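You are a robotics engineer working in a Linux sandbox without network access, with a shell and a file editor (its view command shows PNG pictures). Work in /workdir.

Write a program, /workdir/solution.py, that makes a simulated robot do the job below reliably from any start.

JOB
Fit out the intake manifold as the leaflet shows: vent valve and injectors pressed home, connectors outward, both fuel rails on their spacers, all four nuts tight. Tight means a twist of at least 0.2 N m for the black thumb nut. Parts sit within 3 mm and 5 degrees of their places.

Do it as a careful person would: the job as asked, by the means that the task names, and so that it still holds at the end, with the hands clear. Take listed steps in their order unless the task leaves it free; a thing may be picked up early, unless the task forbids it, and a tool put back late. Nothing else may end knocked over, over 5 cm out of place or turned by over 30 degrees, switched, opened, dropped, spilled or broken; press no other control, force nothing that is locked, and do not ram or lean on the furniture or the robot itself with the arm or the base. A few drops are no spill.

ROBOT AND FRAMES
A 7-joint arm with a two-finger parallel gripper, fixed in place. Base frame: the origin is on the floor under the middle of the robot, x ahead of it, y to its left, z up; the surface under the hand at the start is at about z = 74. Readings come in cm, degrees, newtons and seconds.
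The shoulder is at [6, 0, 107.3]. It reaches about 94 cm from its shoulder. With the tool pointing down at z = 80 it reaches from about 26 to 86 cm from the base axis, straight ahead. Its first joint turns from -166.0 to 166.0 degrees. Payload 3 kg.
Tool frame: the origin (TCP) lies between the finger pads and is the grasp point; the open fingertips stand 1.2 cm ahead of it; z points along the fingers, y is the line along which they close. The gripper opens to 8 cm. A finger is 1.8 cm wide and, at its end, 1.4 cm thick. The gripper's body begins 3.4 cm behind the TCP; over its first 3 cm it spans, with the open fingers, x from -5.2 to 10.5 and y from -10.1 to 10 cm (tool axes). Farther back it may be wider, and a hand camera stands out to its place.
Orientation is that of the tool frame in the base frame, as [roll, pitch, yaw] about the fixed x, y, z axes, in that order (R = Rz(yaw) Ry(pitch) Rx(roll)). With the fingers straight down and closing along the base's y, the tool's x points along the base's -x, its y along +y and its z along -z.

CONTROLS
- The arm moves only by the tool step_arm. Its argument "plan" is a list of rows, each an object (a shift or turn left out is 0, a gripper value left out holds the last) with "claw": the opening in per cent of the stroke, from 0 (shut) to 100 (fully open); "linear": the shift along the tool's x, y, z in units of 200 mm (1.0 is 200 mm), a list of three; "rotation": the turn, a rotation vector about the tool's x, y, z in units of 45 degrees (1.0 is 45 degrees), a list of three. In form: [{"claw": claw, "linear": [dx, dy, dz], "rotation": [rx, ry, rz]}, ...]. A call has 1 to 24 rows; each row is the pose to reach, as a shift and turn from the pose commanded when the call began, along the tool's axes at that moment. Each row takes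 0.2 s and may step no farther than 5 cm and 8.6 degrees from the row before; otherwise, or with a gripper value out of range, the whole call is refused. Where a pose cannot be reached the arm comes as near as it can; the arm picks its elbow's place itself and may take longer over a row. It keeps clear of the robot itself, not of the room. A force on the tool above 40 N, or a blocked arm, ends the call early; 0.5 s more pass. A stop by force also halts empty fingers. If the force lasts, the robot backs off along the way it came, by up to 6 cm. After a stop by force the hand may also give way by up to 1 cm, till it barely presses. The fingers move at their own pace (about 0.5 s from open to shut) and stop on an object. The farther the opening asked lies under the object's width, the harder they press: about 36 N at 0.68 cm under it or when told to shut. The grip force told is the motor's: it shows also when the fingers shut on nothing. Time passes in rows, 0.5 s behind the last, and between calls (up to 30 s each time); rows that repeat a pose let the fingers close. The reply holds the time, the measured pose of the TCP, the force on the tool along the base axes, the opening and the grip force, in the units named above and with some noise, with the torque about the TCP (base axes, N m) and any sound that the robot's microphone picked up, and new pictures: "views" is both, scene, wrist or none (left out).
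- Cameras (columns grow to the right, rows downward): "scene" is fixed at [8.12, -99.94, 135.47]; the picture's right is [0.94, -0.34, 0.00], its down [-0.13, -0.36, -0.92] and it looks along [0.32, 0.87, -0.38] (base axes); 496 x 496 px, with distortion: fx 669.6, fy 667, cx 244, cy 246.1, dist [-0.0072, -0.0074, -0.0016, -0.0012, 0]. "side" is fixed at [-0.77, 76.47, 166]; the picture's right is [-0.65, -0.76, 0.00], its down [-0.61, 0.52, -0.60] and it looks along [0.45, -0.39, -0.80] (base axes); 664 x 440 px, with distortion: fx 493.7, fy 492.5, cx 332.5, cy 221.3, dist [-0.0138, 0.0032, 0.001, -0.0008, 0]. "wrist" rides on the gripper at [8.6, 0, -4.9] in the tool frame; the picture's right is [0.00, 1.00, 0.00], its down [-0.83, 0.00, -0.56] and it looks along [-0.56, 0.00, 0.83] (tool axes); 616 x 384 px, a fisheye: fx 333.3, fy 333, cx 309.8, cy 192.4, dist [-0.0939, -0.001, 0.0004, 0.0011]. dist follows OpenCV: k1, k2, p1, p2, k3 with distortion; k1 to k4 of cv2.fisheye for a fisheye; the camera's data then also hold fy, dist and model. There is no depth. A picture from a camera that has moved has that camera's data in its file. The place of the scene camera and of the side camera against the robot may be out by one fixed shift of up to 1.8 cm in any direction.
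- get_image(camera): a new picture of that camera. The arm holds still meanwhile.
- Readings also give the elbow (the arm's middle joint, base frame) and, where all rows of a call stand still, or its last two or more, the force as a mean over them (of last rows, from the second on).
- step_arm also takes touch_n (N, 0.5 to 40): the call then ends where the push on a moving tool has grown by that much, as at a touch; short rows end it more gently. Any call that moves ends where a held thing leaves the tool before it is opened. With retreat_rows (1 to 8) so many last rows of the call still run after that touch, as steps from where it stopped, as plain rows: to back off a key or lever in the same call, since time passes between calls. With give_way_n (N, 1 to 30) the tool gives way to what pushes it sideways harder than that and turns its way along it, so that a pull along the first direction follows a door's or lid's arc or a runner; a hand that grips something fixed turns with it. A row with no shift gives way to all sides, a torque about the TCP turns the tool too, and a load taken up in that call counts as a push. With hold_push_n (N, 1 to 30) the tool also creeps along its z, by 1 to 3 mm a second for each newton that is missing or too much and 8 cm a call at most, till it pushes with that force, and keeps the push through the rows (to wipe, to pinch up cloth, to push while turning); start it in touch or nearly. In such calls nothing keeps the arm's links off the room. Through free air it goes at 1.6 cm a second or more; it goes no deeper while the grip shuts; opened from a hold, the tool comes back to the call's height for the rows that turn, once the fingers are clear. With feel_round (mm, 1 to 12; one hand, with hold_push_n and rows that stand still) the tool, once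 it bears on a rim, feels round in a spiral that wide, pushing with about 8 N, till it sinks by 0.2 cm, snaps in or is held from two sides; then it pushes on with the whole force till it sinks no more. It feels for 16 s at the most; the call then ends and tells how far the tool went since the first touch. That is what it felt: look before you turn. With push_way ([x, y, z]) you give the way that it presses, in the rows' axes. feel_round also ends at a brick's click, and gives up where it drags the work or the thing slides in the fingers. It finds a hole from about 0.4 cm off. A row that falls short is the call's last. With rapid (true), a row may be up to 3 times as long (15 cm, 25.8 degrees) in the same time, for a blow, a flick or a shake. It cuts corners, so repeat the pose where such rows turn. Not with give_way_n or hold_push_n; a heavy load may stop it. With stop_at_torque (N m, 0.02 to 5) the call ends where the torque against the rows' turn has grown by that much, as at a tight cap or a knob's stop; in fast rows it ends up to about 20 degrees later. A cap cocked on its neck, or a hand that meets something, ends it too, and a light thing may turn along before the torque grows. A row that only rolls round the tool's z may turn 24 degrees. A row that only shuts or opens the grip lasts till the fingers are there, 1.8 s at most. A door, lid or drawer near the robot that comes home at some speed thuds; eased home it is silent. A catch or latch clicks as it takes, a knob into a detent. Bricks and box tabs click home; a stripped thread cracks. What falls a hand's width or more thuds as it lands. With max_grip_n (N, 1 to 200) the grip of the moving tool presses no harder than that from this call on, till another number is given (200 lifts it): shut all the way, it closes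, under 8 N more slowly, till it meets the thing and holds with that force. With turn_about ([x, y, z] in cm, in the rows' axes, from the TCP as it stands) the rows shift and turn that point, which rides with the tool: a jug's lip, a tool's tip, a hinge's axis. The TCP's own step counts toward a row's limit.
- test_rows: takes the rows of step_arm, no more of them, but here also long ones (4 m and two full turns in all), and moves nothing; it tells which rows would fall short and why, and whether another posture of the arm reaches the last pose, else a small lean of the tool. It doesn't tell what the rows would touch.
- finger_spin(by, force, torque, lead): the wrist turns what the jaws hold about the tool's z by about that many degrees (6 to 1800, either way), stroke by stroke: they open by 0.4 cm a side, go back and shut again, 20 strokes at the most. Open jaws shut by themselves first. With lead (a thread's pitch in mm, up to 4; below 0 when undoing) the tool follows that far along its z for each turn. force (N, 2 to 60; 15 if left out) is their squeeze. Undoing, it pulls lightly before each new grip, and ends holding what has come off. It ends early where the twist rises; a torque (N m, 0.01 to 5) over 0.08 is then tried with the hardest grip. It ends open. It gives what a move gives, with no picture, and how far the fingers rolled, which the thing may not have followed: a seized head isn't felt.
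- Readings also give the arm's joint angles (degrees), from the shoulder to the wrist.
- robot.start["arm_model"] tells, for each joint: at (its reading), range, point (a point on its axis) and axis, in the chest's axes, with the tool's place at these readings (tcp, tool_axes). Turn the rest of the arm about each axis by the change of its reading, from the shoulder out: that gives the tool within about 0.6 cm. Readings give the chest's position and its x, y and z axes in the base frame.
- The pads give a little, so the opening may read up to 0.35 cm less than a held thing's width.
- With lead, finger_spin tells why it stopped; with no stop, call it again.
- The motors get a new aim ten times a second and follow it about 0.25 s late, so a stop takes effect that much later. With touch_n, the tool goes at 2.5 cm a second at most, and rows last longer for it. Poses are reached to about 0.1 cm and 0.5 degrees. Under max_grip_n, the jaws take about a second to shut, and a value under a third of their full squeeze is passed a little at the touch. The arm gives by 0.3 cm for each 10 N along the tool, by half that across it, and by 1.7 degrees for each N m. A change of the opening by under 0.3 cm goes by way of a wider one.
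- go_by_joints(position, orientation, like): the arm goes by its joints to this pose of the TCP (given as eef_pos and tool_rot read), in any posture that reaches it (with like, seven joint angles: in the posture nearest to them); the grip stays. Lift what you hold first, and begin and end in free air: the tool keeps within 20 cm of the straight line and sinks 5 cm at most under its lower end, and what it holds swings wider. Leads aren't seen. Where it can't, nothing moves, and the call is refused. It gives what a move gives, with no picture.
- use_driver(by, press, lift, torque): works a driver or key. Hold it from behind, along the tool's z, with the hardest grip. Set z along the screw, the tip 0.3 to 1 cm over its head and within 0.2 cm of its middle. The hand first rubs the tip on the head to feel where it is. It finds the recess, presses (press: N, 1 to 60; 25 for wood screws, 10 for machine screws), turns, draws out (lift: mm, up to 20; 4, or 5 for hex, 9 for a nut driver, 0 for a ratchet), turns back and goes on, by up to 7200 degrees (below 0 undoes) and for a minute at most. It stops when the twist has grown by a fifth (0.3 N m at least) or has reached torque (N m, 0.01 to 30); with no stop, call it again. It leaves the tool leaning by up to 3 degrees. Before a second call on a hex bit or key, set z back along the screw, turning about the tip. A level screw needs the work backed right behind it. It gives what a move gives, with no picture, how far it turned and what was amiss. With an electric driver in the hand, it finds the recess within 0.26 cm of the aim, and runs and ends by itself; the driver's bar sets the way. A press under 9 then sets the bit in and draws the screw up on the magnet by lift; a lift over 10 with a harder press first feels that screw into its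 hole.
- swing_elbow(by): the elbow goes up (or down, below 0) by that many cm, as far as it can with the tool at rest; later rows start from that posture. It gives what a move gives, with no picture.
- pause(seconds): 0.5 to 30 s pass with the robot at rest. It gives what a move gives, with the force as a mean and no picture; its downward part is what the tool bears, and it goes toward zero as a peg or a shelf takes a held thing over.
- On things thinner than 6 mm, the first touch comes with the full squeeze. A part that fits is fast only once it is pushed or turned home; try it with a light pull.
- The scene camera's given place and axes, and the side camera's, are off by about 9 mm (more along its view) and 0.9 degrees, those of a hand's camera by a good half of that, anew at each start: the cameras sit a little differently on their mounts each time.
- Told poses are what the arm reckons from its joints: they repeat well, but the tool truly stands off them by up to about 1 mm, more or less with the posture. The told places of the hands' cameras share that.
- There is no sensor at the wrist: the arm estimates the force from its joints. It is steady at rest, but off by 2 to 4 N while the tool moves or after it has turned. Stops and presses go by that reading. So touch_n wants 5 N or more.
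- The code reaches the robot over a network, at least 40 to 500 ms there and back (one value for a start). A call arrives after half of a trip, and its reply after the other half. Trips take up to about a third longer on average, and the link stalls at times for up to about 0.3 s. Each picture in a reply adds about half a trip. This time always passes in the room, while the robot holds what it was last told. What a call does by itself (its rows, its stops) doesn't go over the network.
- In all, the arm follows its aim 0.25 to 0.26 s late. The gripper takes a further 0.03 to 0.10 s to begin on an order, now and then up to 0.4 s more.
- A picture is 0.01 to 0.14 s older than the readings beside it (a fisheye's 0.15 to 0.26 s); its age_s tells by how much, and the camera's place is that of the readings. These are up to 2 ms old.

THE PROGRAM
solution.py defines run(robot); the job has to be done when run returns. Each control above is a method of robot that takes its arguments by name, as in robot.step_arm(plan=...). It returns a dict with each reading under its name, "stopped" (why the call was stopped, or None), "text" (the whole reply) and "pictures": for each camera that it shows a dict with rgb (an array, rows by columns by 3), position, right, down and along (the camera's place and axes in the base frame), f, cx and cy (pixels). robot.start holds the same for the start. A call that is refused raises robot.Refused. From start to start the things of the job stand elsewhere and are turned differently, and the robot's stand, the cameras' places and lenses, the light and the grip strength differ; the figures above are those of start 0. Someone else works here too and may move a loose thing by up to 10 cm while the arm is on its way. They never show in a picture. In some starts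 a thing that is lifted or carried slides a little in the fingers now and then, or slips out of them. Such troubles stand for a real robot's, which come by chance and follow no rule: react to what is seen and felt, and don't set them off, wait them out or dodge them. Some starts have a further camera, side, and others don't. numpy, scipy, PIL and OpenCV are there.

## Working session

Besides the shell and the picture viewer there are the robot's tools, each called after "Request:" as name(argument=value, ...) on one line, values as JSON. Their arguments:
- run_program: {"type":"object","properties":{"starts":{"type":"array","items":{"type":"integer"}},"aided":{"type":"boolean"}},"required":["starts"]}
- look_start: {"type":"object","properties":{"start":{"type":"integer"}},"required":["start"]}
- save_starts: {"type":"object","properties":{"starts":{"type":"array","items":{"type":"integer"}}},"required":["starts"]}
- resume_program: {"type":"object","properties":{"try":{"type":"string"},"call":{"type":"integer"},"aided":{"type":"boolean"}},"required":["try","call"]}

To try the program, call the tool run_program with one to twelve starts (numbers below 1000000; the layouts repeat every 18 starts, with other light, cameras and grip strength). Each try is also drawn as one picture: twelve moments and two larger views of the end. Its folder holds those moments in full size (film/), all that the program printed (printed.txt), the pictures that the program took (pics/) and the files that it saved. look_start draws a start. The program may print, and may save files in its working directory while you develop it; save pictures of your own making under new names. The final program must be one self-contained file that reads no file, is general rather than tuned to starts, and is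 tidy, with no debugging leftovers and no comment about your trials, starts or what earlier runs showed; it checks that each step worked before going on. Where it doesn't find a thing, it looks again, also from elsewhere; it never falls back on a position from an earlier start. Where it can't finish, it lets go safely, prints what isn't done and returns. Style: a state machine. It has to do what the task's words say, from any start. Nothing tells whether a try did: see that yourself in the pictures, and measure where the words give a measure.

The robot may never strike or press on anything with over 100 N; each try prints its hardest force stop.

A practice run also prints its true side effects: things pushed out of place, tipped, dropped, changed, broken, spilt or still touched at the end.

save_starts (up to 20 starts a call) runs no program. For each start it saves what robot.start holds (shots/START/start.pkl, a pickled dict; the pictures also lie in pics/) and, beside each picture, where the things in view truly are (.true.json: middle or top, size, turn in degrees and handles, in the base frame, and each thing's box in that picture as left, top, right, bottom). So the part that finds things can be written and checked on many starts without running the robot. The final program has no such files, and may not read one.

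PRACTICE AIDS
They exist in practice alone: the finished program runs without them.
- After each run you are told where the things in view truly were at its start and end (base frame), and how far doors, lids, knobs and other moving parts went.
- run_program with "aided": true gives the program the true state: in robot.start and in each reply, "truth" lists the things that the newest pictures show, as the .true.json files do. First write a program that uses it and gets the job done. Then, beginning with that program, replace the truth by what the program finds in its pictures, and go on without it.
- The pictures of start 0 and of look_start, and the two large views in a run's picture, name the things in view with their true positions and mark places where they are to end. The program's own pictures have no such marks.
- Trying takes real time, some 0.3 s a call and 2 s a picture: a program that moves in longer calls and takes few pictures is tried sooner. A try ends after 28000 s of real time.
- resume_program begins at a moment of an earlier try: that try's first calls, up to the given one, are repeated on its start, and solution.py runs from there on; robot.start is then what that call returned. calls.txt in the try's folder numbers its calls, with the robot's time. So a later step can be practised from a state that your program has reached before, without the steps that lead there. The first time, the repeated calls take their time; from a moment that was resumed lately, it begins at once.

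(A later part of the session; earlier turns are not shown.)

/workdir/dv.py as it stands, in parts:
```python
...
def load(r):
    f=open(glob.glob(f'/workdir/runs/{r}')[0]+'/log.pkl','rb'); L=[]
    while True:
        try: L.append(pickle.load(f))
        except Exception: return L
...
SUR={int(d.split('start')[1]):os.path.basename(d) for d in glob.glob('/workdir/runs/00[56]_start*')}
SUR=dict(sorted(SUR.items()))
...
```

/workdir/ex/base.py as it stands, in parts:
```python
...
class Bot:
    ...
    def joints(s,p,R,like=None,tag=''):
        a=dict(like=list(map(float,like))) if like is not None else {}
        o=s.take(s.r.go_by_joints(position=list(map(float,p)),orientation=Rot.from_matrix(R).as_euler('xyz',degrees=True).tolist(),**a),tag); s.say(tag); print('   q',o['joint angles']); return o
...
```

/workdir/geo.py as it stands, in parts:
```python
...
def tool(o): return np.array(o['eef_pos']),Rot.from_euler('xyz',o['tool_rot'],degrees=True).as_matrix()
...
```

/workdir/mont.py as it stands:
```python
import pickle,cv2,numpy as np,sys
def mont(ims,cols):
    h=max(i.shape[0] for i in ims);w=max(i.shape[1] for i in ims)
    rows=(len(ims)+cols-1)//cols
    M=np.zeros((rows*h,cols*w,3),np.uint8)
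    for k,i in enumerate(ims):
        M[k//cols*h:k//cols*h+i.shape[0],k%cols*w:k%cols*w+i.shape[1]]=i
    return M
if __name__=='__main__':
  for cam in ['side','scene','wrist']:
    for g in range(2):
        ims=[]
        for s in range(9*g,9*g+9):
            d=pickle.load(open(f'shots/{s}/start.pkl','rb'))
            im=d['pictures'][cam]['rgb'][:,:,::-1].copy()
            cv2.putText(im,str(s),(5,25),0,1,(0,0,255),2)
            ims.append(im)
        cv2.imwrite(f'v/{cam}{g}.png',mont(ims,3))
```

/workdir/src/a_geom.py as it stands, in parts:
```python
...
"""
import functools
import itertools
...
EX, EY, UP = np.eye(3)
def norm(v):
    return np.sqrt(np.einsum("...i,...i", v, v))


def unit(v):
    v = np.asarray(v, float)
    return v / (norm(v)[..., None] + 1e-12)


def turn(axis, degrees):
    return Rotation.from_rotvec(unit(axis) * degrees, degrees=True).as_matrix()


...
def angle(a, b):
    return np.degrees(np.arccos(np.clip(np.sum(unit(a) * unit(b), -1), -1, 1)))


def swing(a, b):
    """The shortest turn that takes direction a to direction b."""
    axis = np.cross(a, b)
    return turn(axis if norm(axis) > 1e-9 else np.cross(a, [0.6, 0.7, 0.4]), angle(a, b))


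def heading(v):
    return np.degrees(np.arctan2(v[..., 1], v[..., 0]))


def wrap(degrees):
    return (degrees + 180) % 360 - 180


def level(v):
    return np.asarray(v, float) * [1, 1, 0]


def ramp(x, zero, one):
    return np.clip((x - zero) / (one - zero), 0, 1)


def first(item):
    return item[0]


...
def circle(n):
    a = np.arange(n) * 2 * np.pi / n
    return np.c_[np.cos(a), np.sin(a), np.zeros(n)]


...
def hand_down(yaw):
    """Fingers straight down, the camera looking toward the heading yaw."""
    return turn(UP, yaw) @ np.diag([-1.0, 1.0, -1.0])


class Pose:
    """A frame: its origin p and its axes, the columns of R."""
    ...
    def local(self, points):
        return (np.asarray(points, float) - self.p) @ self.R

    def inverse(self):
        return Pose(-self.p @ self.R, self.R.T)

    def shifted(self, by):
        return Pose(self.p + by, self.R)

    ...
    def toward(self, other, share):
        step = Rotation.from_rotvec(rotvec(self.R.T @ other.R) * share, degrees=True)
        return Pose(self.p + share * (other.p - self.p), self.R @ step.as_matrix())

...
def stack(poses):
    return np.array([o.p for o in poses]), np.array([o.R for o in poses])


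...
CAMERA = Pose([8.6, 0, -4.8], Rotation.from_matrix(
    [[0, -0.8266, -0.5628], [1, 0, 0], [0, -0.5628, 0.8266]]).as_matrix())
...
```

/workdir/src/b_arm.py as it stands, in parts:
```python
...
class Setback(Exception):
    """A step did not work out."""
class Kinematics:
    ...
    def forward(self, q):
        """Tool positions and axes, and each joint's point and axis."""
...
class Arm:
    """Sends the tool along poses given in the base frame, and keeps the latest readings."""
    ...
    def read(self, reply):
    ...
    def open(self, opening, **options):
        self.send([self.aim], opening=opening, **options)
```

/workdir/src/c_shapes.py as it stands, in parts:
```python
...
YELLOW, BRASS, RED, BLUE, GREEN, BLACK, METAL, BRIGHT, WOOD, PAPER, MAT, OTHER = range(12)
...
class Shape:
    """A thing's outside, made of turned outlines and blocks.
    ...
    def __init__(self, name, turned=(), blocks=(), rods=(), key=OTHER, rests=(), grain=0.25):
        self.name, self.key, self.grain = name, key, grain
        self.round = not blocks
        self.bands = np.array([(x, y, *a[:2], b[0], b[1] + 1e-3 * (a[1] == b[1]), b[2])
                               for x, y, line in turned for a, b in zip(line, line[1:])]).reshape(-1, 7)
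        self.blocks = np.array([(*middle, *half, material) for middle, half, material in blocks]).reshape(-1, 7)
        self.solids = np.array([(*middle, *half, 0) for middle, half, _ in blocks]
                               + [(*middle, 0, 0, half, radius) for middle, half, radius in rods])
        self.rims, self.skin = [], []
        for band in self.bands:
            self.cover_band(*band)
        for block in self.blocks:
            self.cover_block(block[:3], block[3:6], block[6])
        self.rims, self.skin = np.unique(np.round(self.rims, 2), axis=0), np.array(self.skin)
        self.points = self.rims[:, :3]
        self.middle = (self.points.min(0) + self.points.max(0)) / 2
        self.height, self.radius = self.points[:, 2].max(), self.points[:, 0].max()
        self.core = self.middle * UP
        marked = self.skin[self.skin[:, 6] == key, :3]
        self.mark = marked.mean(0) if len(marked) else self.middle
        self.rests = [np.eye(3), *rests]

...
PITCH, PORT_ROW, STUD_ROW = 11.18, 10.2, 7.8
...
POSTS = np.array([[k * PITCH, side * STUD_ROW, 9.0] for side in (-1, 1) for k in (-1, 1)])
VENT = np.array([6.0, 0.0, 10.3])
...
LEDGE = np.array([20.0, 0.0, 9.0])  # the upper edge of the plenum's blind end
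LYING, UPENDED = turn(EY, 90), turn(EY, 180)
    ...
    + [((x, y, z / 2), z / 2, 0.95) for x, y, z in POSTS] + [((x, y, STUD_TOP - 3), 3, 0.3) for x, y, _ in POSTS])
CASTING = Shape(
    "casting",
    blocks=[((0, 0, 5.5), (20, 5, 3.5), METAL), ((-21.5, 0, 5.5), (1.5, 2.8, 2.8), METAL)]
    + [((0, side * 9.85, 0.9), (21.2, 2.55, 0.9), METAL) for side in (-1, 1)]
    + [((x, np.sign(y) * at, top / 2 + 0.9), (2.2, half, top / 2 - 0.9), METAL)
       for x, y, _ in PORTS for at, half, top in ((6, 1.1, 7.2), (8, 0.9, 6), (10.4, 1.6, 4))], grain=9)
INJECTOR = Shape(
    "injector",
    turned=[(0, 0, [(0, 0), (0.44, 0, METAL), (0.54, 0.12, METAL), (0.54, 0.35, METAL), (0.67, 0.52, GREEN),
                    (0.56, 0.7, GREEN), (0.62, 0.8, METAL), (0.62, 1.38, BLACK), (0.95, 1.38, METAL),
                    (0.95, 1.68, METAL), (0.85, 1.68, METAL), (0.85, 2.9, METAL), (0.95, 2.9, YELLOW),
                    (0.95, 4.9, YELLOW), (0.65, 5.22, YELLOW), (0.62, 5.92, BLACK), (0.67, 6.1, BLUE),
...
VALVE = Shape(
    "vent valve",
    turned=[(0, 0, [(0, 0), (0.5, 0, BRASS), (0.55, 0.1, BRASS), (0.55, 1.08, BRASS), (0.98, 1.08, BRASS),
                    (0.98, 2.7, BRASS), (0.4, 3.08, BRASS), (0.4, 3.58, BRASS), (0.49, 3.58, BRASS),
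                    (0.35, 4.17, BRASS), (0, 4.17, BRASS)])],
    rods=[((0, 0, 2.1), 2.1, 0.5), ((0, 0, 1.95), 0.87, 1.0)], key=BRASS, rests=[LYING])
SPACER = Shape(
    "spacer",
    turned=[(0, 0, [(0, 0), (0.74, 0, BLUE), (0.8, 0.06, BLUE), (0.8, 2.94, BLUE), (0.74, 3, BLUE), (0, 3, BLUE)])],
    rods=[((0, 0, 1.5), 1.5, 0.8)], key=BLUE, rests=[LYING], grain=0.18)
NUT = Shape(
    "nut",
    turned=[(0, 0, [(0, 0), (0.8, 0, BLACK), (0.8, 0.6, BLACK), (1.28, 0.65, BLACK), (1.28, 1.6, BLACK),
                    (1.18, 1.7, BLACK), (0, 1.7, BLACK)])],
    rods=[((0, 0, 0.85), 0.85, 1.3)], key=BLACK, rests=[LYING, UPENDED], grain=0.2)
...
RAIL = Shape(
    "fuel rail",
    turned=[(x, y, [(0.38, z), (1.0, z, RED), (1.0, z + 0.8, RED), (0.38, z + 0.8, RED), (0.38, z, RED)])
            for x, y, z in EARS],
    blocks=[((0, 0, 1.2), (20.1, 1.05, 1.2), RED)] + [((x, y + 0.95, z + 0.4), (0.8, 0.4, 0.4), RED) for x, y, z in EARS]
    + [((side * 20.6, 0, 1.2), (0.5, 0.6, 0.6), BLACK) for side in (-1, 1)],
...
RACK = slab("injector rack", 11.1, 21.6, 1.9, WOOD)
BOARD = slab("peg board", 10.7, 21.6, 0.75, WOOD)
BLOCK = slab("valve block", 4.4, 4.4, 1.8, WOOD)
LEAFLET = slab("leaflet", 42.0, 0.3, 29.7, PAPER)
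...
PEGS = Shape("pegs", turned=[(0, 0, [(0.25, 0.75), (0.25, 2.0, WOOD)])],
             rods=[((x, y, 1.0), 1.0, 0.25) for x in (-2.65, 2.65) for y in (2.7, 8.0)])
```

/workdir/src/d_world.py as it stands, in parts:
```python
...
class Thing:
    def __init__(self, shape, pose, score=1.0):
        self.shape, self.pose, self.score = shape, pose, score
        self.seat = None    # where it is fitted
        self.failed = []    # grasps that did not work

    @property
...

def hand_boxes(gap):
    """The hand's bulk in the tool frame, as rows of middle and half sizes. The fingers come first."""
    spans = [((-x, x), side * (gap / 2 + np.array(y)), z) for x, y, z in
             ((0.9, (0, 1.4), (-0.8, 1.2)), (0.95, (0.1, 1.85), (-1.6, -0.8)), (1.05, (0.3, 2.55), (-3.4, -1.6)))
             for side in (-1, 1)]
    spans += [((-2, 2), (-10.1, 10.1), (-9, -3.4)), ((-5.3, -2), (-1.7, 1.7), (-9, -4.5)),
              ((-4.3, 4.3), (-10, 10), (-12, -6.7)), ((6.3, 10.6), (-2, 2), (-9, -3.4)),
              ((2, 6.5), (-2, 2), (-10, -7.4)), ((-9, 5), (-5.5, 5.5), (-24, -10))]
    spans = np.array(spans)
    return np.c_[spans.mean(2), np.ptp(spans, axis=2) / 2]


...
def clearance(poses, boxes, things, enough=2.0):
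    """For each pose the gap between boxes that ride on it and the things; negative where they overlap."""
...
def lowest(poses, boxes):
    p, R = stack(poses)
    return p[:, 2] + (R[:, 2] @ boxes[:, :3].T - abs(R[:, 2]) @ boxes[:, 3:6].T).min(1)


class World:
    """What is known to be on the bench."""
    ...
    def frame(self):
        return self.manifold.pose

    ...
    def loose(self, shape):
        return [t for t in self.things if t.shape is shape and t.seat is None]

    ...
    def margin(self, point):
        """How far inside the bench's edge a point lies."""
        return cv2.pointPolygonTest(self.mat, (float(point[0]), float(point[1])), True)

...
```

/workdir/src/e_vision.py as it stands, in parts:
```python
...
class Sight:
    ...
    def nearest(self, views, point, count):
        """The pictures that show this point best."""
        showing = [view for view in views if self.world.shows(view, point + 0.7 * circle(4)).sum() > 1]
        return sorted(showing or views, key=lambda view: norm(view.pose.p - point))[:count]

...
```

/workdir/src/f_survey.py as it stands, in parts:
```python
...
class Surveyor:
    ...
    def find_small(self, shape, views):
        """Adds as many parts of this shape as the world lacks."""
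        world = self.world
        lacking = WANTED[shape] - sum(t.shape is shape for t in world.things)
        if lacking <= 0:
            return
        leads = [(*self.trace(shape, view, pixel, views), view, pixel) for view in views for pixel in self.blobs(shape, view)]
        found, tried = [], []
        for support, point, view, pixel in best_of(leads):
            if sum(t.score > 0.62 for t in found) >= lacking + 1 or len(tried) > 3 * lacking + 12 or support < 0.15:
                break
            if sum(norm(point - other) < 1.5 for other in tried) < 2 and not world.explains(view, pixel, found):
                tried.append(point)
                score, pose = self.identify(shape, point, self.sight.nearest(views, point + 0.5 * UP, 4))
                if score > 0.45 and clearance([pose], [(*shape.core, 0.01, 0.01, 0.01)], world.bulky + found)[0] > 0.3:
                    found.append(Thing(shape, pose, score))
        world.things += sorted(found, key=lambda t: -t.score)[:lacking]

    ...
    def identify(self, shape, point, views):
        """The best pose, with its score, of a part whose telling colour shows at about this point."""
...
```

View /workdir/v/a.png

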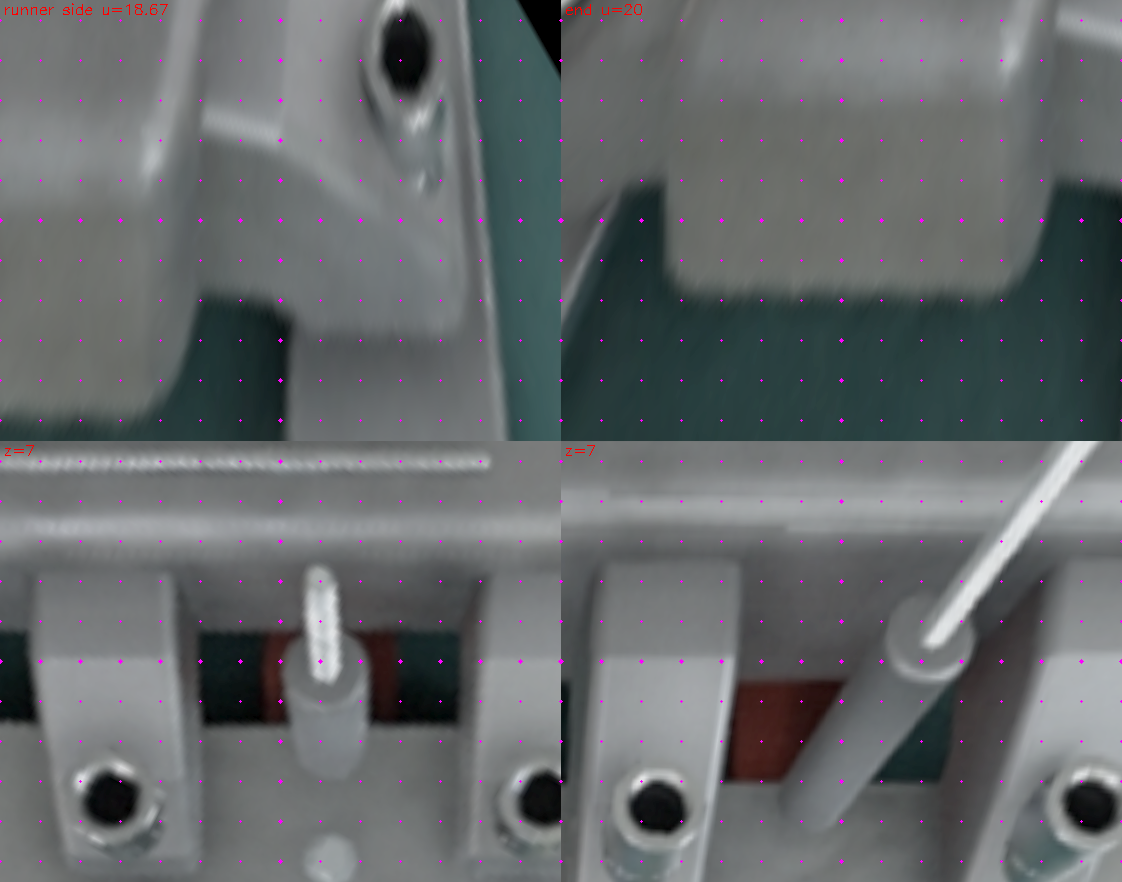

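```bash
cd /workdir && python3 - <<'E'
s=open('src/c_shapes.py').read()
a=s.index('CASTING = Shape('); b=s.index('INJECTOR = Shape(')
s=s[:a]+'''CASTING = Shape(
    "casting",
    blocks=[((0, 0, 6), (20, 5, 3), METAL), ((-21.4, 0, 6), (1.4, 2.7, 2.7), METAL)]
    + [((0, side * 9.8, 1), (21.1, 2.5, 1.05), METAL) for side in (-1, 1)]
    + [((x, np.sign(y) * at, top / 2 + 1), (1.85, half, top / 2 - 1), METAL)
       for x, y, _ in PORTS for at, half, top in ((6, 1, 7.3), (7.6, 0.6, 6.7), (8.8, 0.6, 5.7), (10.5, 1.1, 4.6))], grain=9)
'''+s[b:]
s=s.replace('''        self.rims, self.skin = [], []
''','''        self.boxes = np.c_[self.solids[:, :3], self.solids[:, 3:6] + self.solids[:, 6:] * [1, 1, 0]]
        self.rims, self.skin = [], []
''')
open('src/c_shapes.py','w').write(s)

s=open('src/d_world.py').read()
s=s.replace('''        self.failed = []    # grasps that did not work
''','''        self.views = []     # the pictures it was found in
''')
s=s.replace('''def hand_boxes(gap):''','''class Seat:
    """A part's place in the manifold's frame, and how far above it the part first meets its bore or stud."""

    def __init__(self, shape, place, depth):
        self.shape, self.depth = shape, depth
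        self.pose = Pose(place, turn(UP, 0 if place[1] >= 0 else 180))
        self.done = False


def leaflet_steps():
    """The seats, step by step."""
    return [[Seat(VALVE, VENT - 1.1 * UP, 1.1)],
            [Seat(INJECTOR, port - 1.3 * UP, 1.3) for port in PORTS],
            [Seat(SPACER, post, 5.3) for post in POSTS],
            [Seat(RAIL, np.array([0, side * PORT_ROW, 10.8]), 2.3) for side in (-1, 1)],
            [Seat(NUT, post + 3.8 * UP, 1.5) for post in POSTS]]


def hand_boxes(gap):''')
open('src/d_world.py','w').write(s)

s=open('src/f_survey.py').read()
s=s.replace('''                score, pose = self.identify(shape, point, self.sight.nearest(views, point + 0.5 * UP, 4))
''','''                near = self.sight.nearest(views, point + 0.5 * UP, 4)
                score, pose = self.identify(shape, point, near)
''').replace("found.append(Thing(shape, pose, score))","found.append(Thing(shape, pose, score, near))")
open('src/f_survey.py','w').write(s)
s=open('src/d_world.py').read()
s=s.replace("def __init__(self, shape, pose, score=1.0):","def __init__(self, shape, pose, score=1.0, views=()):").replace("self.views = []     # the","self.views = views  # the")
open('src/d_world.py','w').write(s)
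E
cat > src/g_plan.py <<'E'
# --------------------------------------------------------------------------- planning

Grasp = collections.namedtuple("Grasp", "cost pose width opening direct")
Placing = collections.namedtuple("Placing", "cost seat pose")

GRIP_HEIGHT = {INJECTOR: 3.95, VALVE: 2.7, SPACER: 2.4, NUT: 1.85, RAIL: 1.9}
SLACK = 0.45  # how far each finger opens to let go
CARRY = 8.0   # the added cost of a grasp that serves only to move a part to a better place


def slant(hold):
    """By how much a held part is turned, between the pads, from hanging along the fingers."""
    return np.degrees(np.arctan2(-hold.axis[0], -hold.axis[2]))


def pivoted(hold, degrees):
    """The held part after it has turned between the pads to this slant."""
    return hold.turned(turn(EY, degrees - slant(hold)), hold(hold.local(0.2 * UP) * UP))


def top_first(shape, hold):
    """A spacer has no top of its own: the end nearer the hand serves."""
    lower = hold(SPACER.core) + 0.3 * UP
    return hold @ Pose(SPACER.height * UP, UPENDED) if shape is SPACER and hold.axis @ lower > 0 else hold


def aligned(shape, hold, target, tool):
    """The tool pose that brings a held part to target; for a round part the one turned least from tool."""
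    if shape.round:
        held = tool @ hold
        target = Pose(target.p, swing(held.axis, target.axis) @ held.R)
    return target @ hold.inverse()


class Planner:
    """Chooses poses and paths that the arm reaches and that keep clear of what is known."""

    def __init__(self, world, arm):
        self.world, self.arm, self.chain = world, arm, arm.chain
        self.failed = []  # tool poses at which something did not work

    def room(self, poses, boxes, skipped=()):
        return np.minimum(clearance(poses, boxes, self.world.others(*skipped)), lowest(poses, boxes) - self.world.bench)

    def effort(self, poses):
        """The cost of being at these poses: strain, the turn to get there, and failures there."""
        q, strain = self.chain.inverse(poses)
        cost = 2 * strain + abs(q[:, 6] - self.arm.joints[6]) / 900
        p, R = stack(poses)
        for pose in self.failed:
            cost += 2.5 * (norm(p - pose.p) < 2) * (np.einsum("nij,ij->n", R, pose.R) > 2.85)
        return cost

    def tightness(self, poses, gap, skipped, lifts=(0.6, 2.0, 4.0, 7.0)):
        """The cost of narrow room for the hand at these poses and above them; infinite where there is none."""
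        boxes = hand_boxes(gap)
        above = np.min([self.room([o.shifted(lift * UP) for o in poses], boxes, skipped) for lift in lifts], 0)
        return np.where(np.minimum(self.room(poses, boxes, skipped), above) > 0.1, 4 * ramp(above, 0.85, 0) ** 2, np.inf)

    def route(self, goal, gap, thing=None, hold=None):
        """The lowest clear path to goal: up, across as the joints would go, and down."""
        def room(path):
            gaps = self.room(path, hand_boxes(gap), [thing])
            return np.minimum(gaps, self.room([o @ hold for o in path], thing.shape.boxes, [thing])) if hold else gaps

        start = self.arm.aim
        for height in self.world.bench + np.arange(3 if norm(goal.p - start.p) < 10 else 9, 46, 3):
            a, b = (o.shifted(max(0, height - o.p[2]) * UP) for o in (start, goal))
            q, strain = self.chain.inverse([a, b])
            q[0, 6] = self.arm.joints[6] + wrap(q[0, 6] - self.arm.joints[6])
            p, R = self.chain.forward(np.linspace(*q, 50))[:2]
            p[:, 2] = np.linspace(a.p[2], b.p[2], 50)
            across = [Pose(*o) for o in zip(p, R)][1:-1]
            up, down = ([end.toward(top, share) for share in np.linspace(0, 1, 10)] for end, top in ((start, a), (goal, b)))
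            if np.isfinite(strain[1]) and room(across).min() > 1.2 and all(g.min() > min(1, g[0] - 0.3) for g in map(room, (up, down))):
                return up + across + down[::-1]
        raise Setback("no clear way")

    def viewpoint(self, target, distance, turned=0, lean=8):
        """A pose for a picture of target, as near as can be to the given turn from facing outward and lean."""
        options = [(abs(more) / 30 + extra / 25 + back / 8,
                    viewpoint(target, distance + back, heading(target - self.chain.shoulder) + turned + more, lean + extra))
                   for more in (0, -30, 30, -60, 60, -120, 120, 180) for extra in (0, 10, 20, 30, 40) for back in (0, 6, 14)]
        costs, poses = zip(*options)
        costs = costs + self.effort(poses) + 100 * (self.room(poses, hand_boxes(8)) < 1.9)
        return poses[costs.argmin()] if costs.min() < 100 else None

    def closings(self, thing):
        """Directions in which the fingers may close on a thing, each with a cost."""
        R, axis = thing.pose.R, thing.pose.axis
        if thing.shape is RAIL:
            ways = [(0, R[:, 1])]
        elif thing.shape is INJECTOR:
            ways = [(cost + (off / 25) ** 2, R @ turn(UP, across + off) @ EY)
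                    for across, cost in ((0, 0), (90, 0.6)) for off in (-20, -10, 0, 10, 20)]
        else:
            start = unit(np.cross(axis, UP if abs(axis[2]) < 0.98 else self.world.frame.R[:, 0]))
            ways = [(0, turn(axis, degrees) @ start) for degrees in range(0, 180, 15)]
        if thing.shape is not RAIL and abs(axis[2]) < 0.3:
            ways += [(CARRY + abs(off) / 20, turn(UP, off) @ unit(level(axis))) for off in (-15, 0, 15)]
            ways += [(CARRY + 1, turn(UP, off) @ unit(level(axis))) for off in (65, 115)]
        return [(cost + 3.5 * abs(way[2]), side * way) for cost, way in ways for side in (-1, 1) if abs(way[2]) < 0.55]

    def grip_places(self, thing, R):
        """Where on a thing the tool may stand, each with a cost."""
        middle = thing.pose(GRIP_HEIGHT[thing.shape] * UP)
        if thing.shape is RAIL:
            along = thing.pose.R[:, 0] * np.sign(thing.pose.R[:, 0] @ R[:, 0])
            camera = Pose(middle, R) @ CAMERA @ self.arm.mount
            ears = [(x, camera.local(middle + (PITCH + 0.8 - x) * along)) for x in (1.5, 2.5, 3.5, 4.5, 5.5)]
            return [(x / 5, middle + x * along) for x, ear in ears if -ear[1] < 0.64 * ear[2]] \
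                + [(CARRY + abs(x) / 20, middle + x * along) for x in (-18.5, -15, -7.5, 7.5, 15, 18.5)]
        if abs(thing.pose.axis @ R[:, 1]) > 0.8:
            middle = thing.pose(thing.shape.core)
        ends = [middle] + [thing.pose((SPACER.height - GRIP_HEIGHT[SPACER]) * UP)] * (thing.shape is SPACER)
        rises = (0, 0.2, 0.4, 0.6, 0.85) + (1.1, 1.35) * int(thing.shape is SPACER and abs(thing.pose.axis[2]) > 0.9)
        return [(1.5 * rise ** 2 + 3 * abs(x), end + rise * UP + x * R[:, 0]) for end in ends for rise in rises for x in (0, -0.45, 0.45)]

    def grasp_options(self, thing):
        options = []
        for (cost, way), pitch in itertools.product(self.closings(thing), (0, 10, -10, 20, -20, 30, 40, 50, -30)):
            z = turn(way, pitch) @ unit(way * way[2] - UP)
            R = np.c_[np.cross(way, z), way, z]
            for more, place in self.grip_places(thing, R):
                askew = abs(slant(top_first(thing.shape, Pose(place, R).inverse() @ thing.pose)))
                options.append((cost + more + (pitch / 45) ** 2 + askew / (150 if thing.shape is INJECTOR else 40), Pose(place, R)))
        return sorted(options, key=first)

    def grasp(self, thing, seats):
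        """The best grasp of a thing; a direct one lets it be fitted at one of the seats."""
        cloud = thing.pose(np.r_[thing.shape.points, thing.shape.skin[:, :3]])
        options, best, verdicts = self.grasp_options(thing), Grasp(np.inf, None, 0, 0, False), {}
        while options and options[0][0] < best.cost:
            batch, options = [self.enclose(cloud, *option) for option in options[:120]], options[120:]
            for grasp in self.feasible(thing, [grasp for grasp in batch if grasp]):
                if grasp.cost < best.cost:
                    key = grasp.pose.R.round(2).tobytes(), grasp.direct
                    if key not in verdicts:
                        verdicts[key] = grasp.direct and self.outlook(thing, grasp.pose.inverse() @ thing.pose, seats)
                    best = min(best, grasp._replace(cost=grasp.cost + verdicts[key], direct=grasp.direct and verdicts[key] < CARRY), key=first)
        return best if best.pose else None

    @staticmethod
    def enclose(cloud, cost, pose):
        """The grasp with the fingers evenly about what lies between them."""
        x, y, z = pose.local(cloud).T
        padded, passed = y[(abs(x) < 0.9) & (abs(z - 0.2) < 1)], y[(abs(x) < 1.1) & (z < 1.3)]
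        if len(padded) and np.ptp(padded) > 1.4 and not np.any((abs(x) < 2.2) & (z < -3.2)):
            middle = (padded.min() + padded.max()) / 2
            return Grasp(cost, pose.shifted(middle * pose.R[:, 1]), np.ptp(padded), 2 * abs(passed - middle).max(), cost < CARRY)
        return None

    def feasible(self, thing, grasps):
        """Those of the grasps that are in reach and have room, with their openings; cheapest first."""
        efforts = self.effort([g.pose for g in grasps]) if grasps else []
        sized = collections.defaultdict(list)
        for grasp, effort in zip(grasps, efforts):
            for slack, cost in ((0.75, 0), (0.45, 0.4), (0.22, 1.2)) * int(np.isfinite(effort)):
                sized[min(8.0, round(grasp.opening + 2 * slack, 1))].append(grasp._replace(cost=grasp.cost + effort + cost))
        found = []
        for opening, group in sized.items():
            poses, boxes = [g.pose for g in group], hand_boxes(opening)
            way_in = np.min([self.room([o.shifted(-back * o.axis) for o in poses], boxes, [thing]) for back in (1.5, 3.5, 7)]
                            + [clearance(poses, boxes[7:], [thing]) - 0.2], 0)
            costs = self.tightness(poses, opening, [thing]) + np.where(way_in > 0.1, 0, np.inf)
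            found += [g._replace(cost=g.cost + cost, opening=opening) for g, cost in zip(group, costs) if np.isfinite(cost)]
        return sorted(found, key=first)

    def outlook(self, thing, hold, seats):
        """What it would cost to fit a thing that is held like this."""
        return min(CARRY, 0.5 * self.righting(thing, top_first(thing.shape, hold), seats)[0])

    def righting(self, thing, hold, seats):
        """The cost of fitting a held part, the slant it has to be brought to first if any, and the placing."""
        placing = self.placing(thing, hold, seats)
        options = [(placing.cost, None, placing)]
        if thing.shape in (INJECTOR, VALVE, SPACER) and placing.cost > 1.2 and abs(slant(hold)) < 112:
            for degrees in (0, -12, 12):
                placing = self.placing(thing, pivoted(hold, degrees), seats)
                options.append((placing.cost + 1.2, degrees, placing))
        return min(options, key=first)

    def placing(self, thing, hold, seats):
        """The best seat and tool pose for a held part."""
        yaws = range(0, 360, 15 if thing.shape.round else 360)
        options = [(seat, self.world.frame @ seat.pose @ Pose(R=turn(UP, yaw)) @ hold.inverse()) for seat in seats for yaw in yaws]
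        poses, tilt = [pose for _, pose in options], angle(hold.axis, -UP)
        if tilt > 62:
            return Placing(np.inf, None, None)
        x, y, z = hold(thing.shape.points).T
        gap = np.ptp(np.r_[0, y[(abs(x) < 1) & (z < 1.3)]]) + 2 * SLACK
        stud = [self.world.manifold] * (thing.shape in (SPACER, NUT))
        costs = self.effort(poses) + self.tightness(poses, gap, [thing] + stud) + (tilt / 35) ** 2
        if stud:
            costs += np.where(clearance(poses, hand_boxes(gap), stud) > 0.1, 0, np.inf)
        return Placing(costs.min(), *options[costs.argmin()])

    def coaxial(self, point, gap, skipped):
        """The best pose with the fingers straight down at this point."""
        poses = [Pose(point, self.world.frame.R @ hand_down(yaw)) for yaw in range(0, 360, 15)]
        costs = self.effort(poses) + self.tightness(poses, gap, skipped)
        if not np.isfinite(costs.min()):
            raise Setback("no room above a fitted part")
        return poses[costs.argmin()]

    def stroke(self, thing, hold, degrees):
        """A path that turns a lightly held part to this slant, with its foot against the plenum's end wall."""
        side, bite = np.sign(slant(hold) - degrees), 0.6 if thing.shape is SPACER else 1.0
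        before, after = side * slant(hold), side * degrees
        for most in (45, 30, 15, 0):
            path = []
            for now, lean in np.linspace((before, min(most, before - 8)), (after, min(most, after - 8)), 14):
                R, turned = turn(EY, -lean) @ hand_down(90 - 90 * side), pivoted(hold, side * now)
                points, foot = turned(thing.shape.points) @ R.T, R @ turned.p
                edge = foot[2] + bite + 0.8 * np.sin(np.radians(now - lean)) ** 2
                path.append(self.world.frame @ Pose(LEDGE - [points[points[:, 2] < edge, 0].min(), foot[1], edge], R))
            if self.room(path, hand_boxes(self.arm.gap), [thing]).min() > 0.15 and np.isfinite(self.chain.inverse(path)[1]).all():
                return path
        raise Setback(f"no way to right the {thing.shape.name}")

    def free_place(self, thing, hold):
        """A tool pose that sets the held part down, as it is tilted now, in an open place within easy reach."""
        world, now = self.world, self.arm.aim
        spots = [world.frame([u, v, 0]) for u in range(-56, 57, 2) for v in range(-24, 31, 2)]
        spots = [Pose(p) for p in spots if world.margin(p) > 4 and 30 < norm(level(p - self.chain.shoulder)) < 72]
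        others, probe = world.others(thing), [(0, 0, 4, 0.1, 0.1, 4)]
        merit = clearance(spots, probe, others, 7.0) + clearance(spots, probe, [world.casting] + world.loose(LEAFLET), 14.0) / 2
        merit += [min(9, world.margin(o.p)) / 2 - norm(o.p - now.p) / 40 for o in spots]
        held = now @ hold
        foot = level(held(thing.shape.middle)) + held(thing.shape.points)[:, 2].min() * UP
        options = [(abs(yaw) / 200 - merit[k], now.turned(turn(UP, yaw), foot).shifted(spots[k].p - foot))
                   for k in np.argsort(-merit)[:150:3] for yaw in range(-180, 180, 30)]
        costs, poses = zip(*options)
        costs = costs + self.effort(poses) + self.tightness([o.shifted(0.3 * UP) for o in poses], self.arm.gap + 1.5, [thing])
        ends = [thing.shape.points[thing.shape.points[:, 0].argmin()], thing.shape.points[thing.shape.points[:, 0].argmax()]]
        costs += [100 * (min(map(world.margin, (o @ hold)(ends))) < 0) for o in poses]
        costs += 100 * (clearance([o @ hold for o in poses], thing.shape.boxes, others) < 0.8)
        if costs.min() > 50:
            raise Setback("no free place")
        return poses[costs.argmin()]

    def haul(self, rail, hold):
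        """A tool pose to which the rail can be drawn over the bench, so that its middle comes nearer."""
        now, options = self.arm.aim, []
        for way, yaw in itertools.product(circle(24) @ rail.pose.R.T, (0, -15, 15)):
            path = [now.turned(turn(UP, yaw * share), now.p).shifted(24 * share * level(way)) for share in np.linspace(0.05, 1, 20)]
            held = [o @ hold for o in path]
            free = np.minimum(clearance(held, RAIL.boxes, self.world.others(rail)),
                              clearance(path, hand_boxes(4), self.world.others(rail))) > 0.4
            for k in np.nonzero(np.cumprod(free & np.isfinite(self.chain.inverse(path)[1])))[0]:
                options.append((max(70, norm(level(held[k].p - self.chain.shoulder))) + 0.05 * k + abs(yaw) / 15, path[k]))
        if not options:
            raise Setback("no way to draw the rail nearer")
        return min(options, key=first)[1]


E
sed -i 's/^import functools/import collections\nimport functools/' src/a_geom.py
cat > t2.py <<'E'
from dv import *
import time
SH={s.name:s for s in (INJECTOR,VALVE,SPACER,NUT,RAIL,RACK,BOARD,BLOCK,LEAFLET,PEGS)}
class R0: pass
def world(s):
    p,R,mat,T=pickle.load(open(f'tmp/w{s}.pkl','rb')); w=World(Pose(p,R)); w.mat=mat
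    w.things+=[Thing(SH[n],Pose(p,R)) for n,p,R in T]
    r=R0(); r.start=pickle.load(open(f'shots/{s}/start.pkl','rb')); arm=Arm(r)
    return w,arm,Planner(w,arm)
def desc(w,o):
    R=w.frame.R.T@o.R
    return 'h%d p%d r%d'%(heading(np.cross(R[:,1],UP)),np.degrees(np.arcsin(R[2,0])),np.degrees(np.arcsin(R[2,1])))
if __name__=='__main__':
 for s in (map(int,sys.argv[1:]) if sys.argv[1:] else SUR):
  w,arm,pl=world(s); print('start',s); T=time.time()
  for seats in leaflet_steps():
    sh=seats[0].shape
    for t in sorted(w.loose(sh),key=lambda t:norm(t.middle-arm.chain.shoulder)):
        t0=time.time(); g=pl.grasp(t,seats); dt=time.time()-t0
        o='  %s %s r%d t%d %.1fs'%(sh.name,w.frame.local(t.middle).round(0)[:2],norm(level(t.middle-arm.chain.shoulder)),angle(t.pose.axis,UP),dt)
        seat=seats[0]
        if g:
            o+=' c%.1f %s z%.1f w%.1f/%.1f %s'%(g.cost,desc(w,g.pose),g.pose.p[2]-w.bench,g.width,g.opening,g.direct)
            if g.direct:
                h=top_first(sh,g.pose.inverse()@t.pose); c,d,p=pl.righting(t,h,seats); seat=p.seat
                o+=' | slant %d->%s c%.1f %s %s'%(slant(h),d,c,seat.pose.p[:2].round(),desc(w,p.pose))
                if d is not None:
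                    arm.gap=g.width
                    try: P=pl.stroke(t,h,d); o+=' stroke '+desc(w,P[0])
                    except Setback as e: o+=' NOSTROKE'
        else: o+=' NONE'
        if len(sys.argv)==2 or not g or g.cost>(2.2 if sh is INJECTOR else 1.5) or 'NO' in o or dt>2: print(o)
        seats=[x for x in seats if x is not seat]; t.seat=seat; t.pose=w.frame@seat.pose
  print('  total %.0f s'%(time.time()-T))
E
python3 t2.py 0
```

```text
start 0
  vent valve [27. 29.] r73 t0 0.7s c0.4 h89 p-9 r0 z2.7 w2.0/3.5 True | slant 9->None c0.1 [6. 0.] h98 p-9 r0
  injector [ -5. -17.] r39 t90 0.9s c2.2 h109 p-9 r0 z1.5 w3.7/5.2 True | slant 100->0 c1.3 [-6. 10.] h170 p0 r0 stroke h0 p0 r0
  injector [-16. -18.] r48 t89 0.6s c1.8 h98 p-9 r0 z1.5 w3.7/5.2 True | slant -79->0 c1.2 [-17. -10.] h169 p0 r0 stroke h179 p44 r0
  injector [-22. -16.] r54 t90 5.8s c10.3 h-79 p29 r0 z1.7 w3.7/5.2 False
  injector [-33. -17.] r63 t89 1.3s c2.9 h179 p-9 r0 z1.5 w3.7/4.6 True | slant -79->-12 c1.4 [17. 10.] h-9 p12 r0 stroke h179 p44 r0
  injector [ 0. 18.] r67 t89 4.8s c5.9 h-134 p-9 r0 z1.6 w3.7/4.1 True | slant -79->0 c1.3 [-17.  10.] h-170 p0 r0 stroke h179 p44 r0
  injector [-26.  13.] r76 t90 8.7s c12.6 h-138 p19 r0 z1.7 w3.9/5.4 False
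  injector [-45.  -4.] r80 t90 1.0s c2.7 h-59 p9 r0 z1.5 w3.7/5.2 True | slant -100->12 c2.4 [ 17. -10.] h169 p-11 r0 stroke h179 p44 r0
  injector [-46.   6.] r86 t88 1.1s c10.3 h-74 p39 r0 z1.7 w6.6/8.0 False
  spacer [ 40. -18.] r30 t0 0.8s c0.8 h-59 p9 r0 z2.4 w1.6/3.1 True | slant -10->None c0.1 [-11.   8.] h114 p10 r0
  spacer [22.  3.] r47 t0 7.3s c2.5 h0 p39 r0 z2.6 w1.6/3.1 True | slant -40->0 c1.2 [-11.  -8.] h121 p0 r0 stroke h179 p32 r0
  spacer [24. 10.] r54 t0 0.6s c0.2 h-165 p0 r0 z2.4 w1.6/3.1 True | slant 0->None c0.0 [11.  8.] h92 p0 r0
  spacer [27. 15.] r59 t0 0.7s c0.3 h60 p0 r0 z2.4 w1.6/3.1 True | slant 0->None c0.4 [11. -8.] h95 p0 r0
  fuel rail [24. 22.] r67 t0 0.3s c1.2 h178 p0 r0 z1.9 w2.1/3.6 True | slant 0->None c0.4 [  0. -10.] h179 p0 r0
  fuel rail [-24.  22.] r82 t0 0.2s NONE
  nut [ 10. -17.] r31 t0 9.5s c4.2 h-119 p49 r0 z1.8 w2.6/4.1 True | slant -50->None c2.1 [11. -8.] h88 p50 r0
  nut [30.  4.] r49 t0 0.4s c0.2 h180 p0 r0 z2.8 w2.6/4.1 True | slant 0->None c0.0 [11.  8.] h96 p0 r0
  nut [49.  8.] r58 t0 0.4s c0.0 h60 p0 r0 z1.8 w2.6/4.1 True | slant 0->None c0.0 [-11.   8.] h113 p0 r0
  nut [38. 15.] r61 t0 0.4s c0.0 h59 p0 r0 z1.8 w2.6/4.1 True | slant 0->None c0.0 [-11.  -8.] h119 p0 r0
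  total 46 s
```

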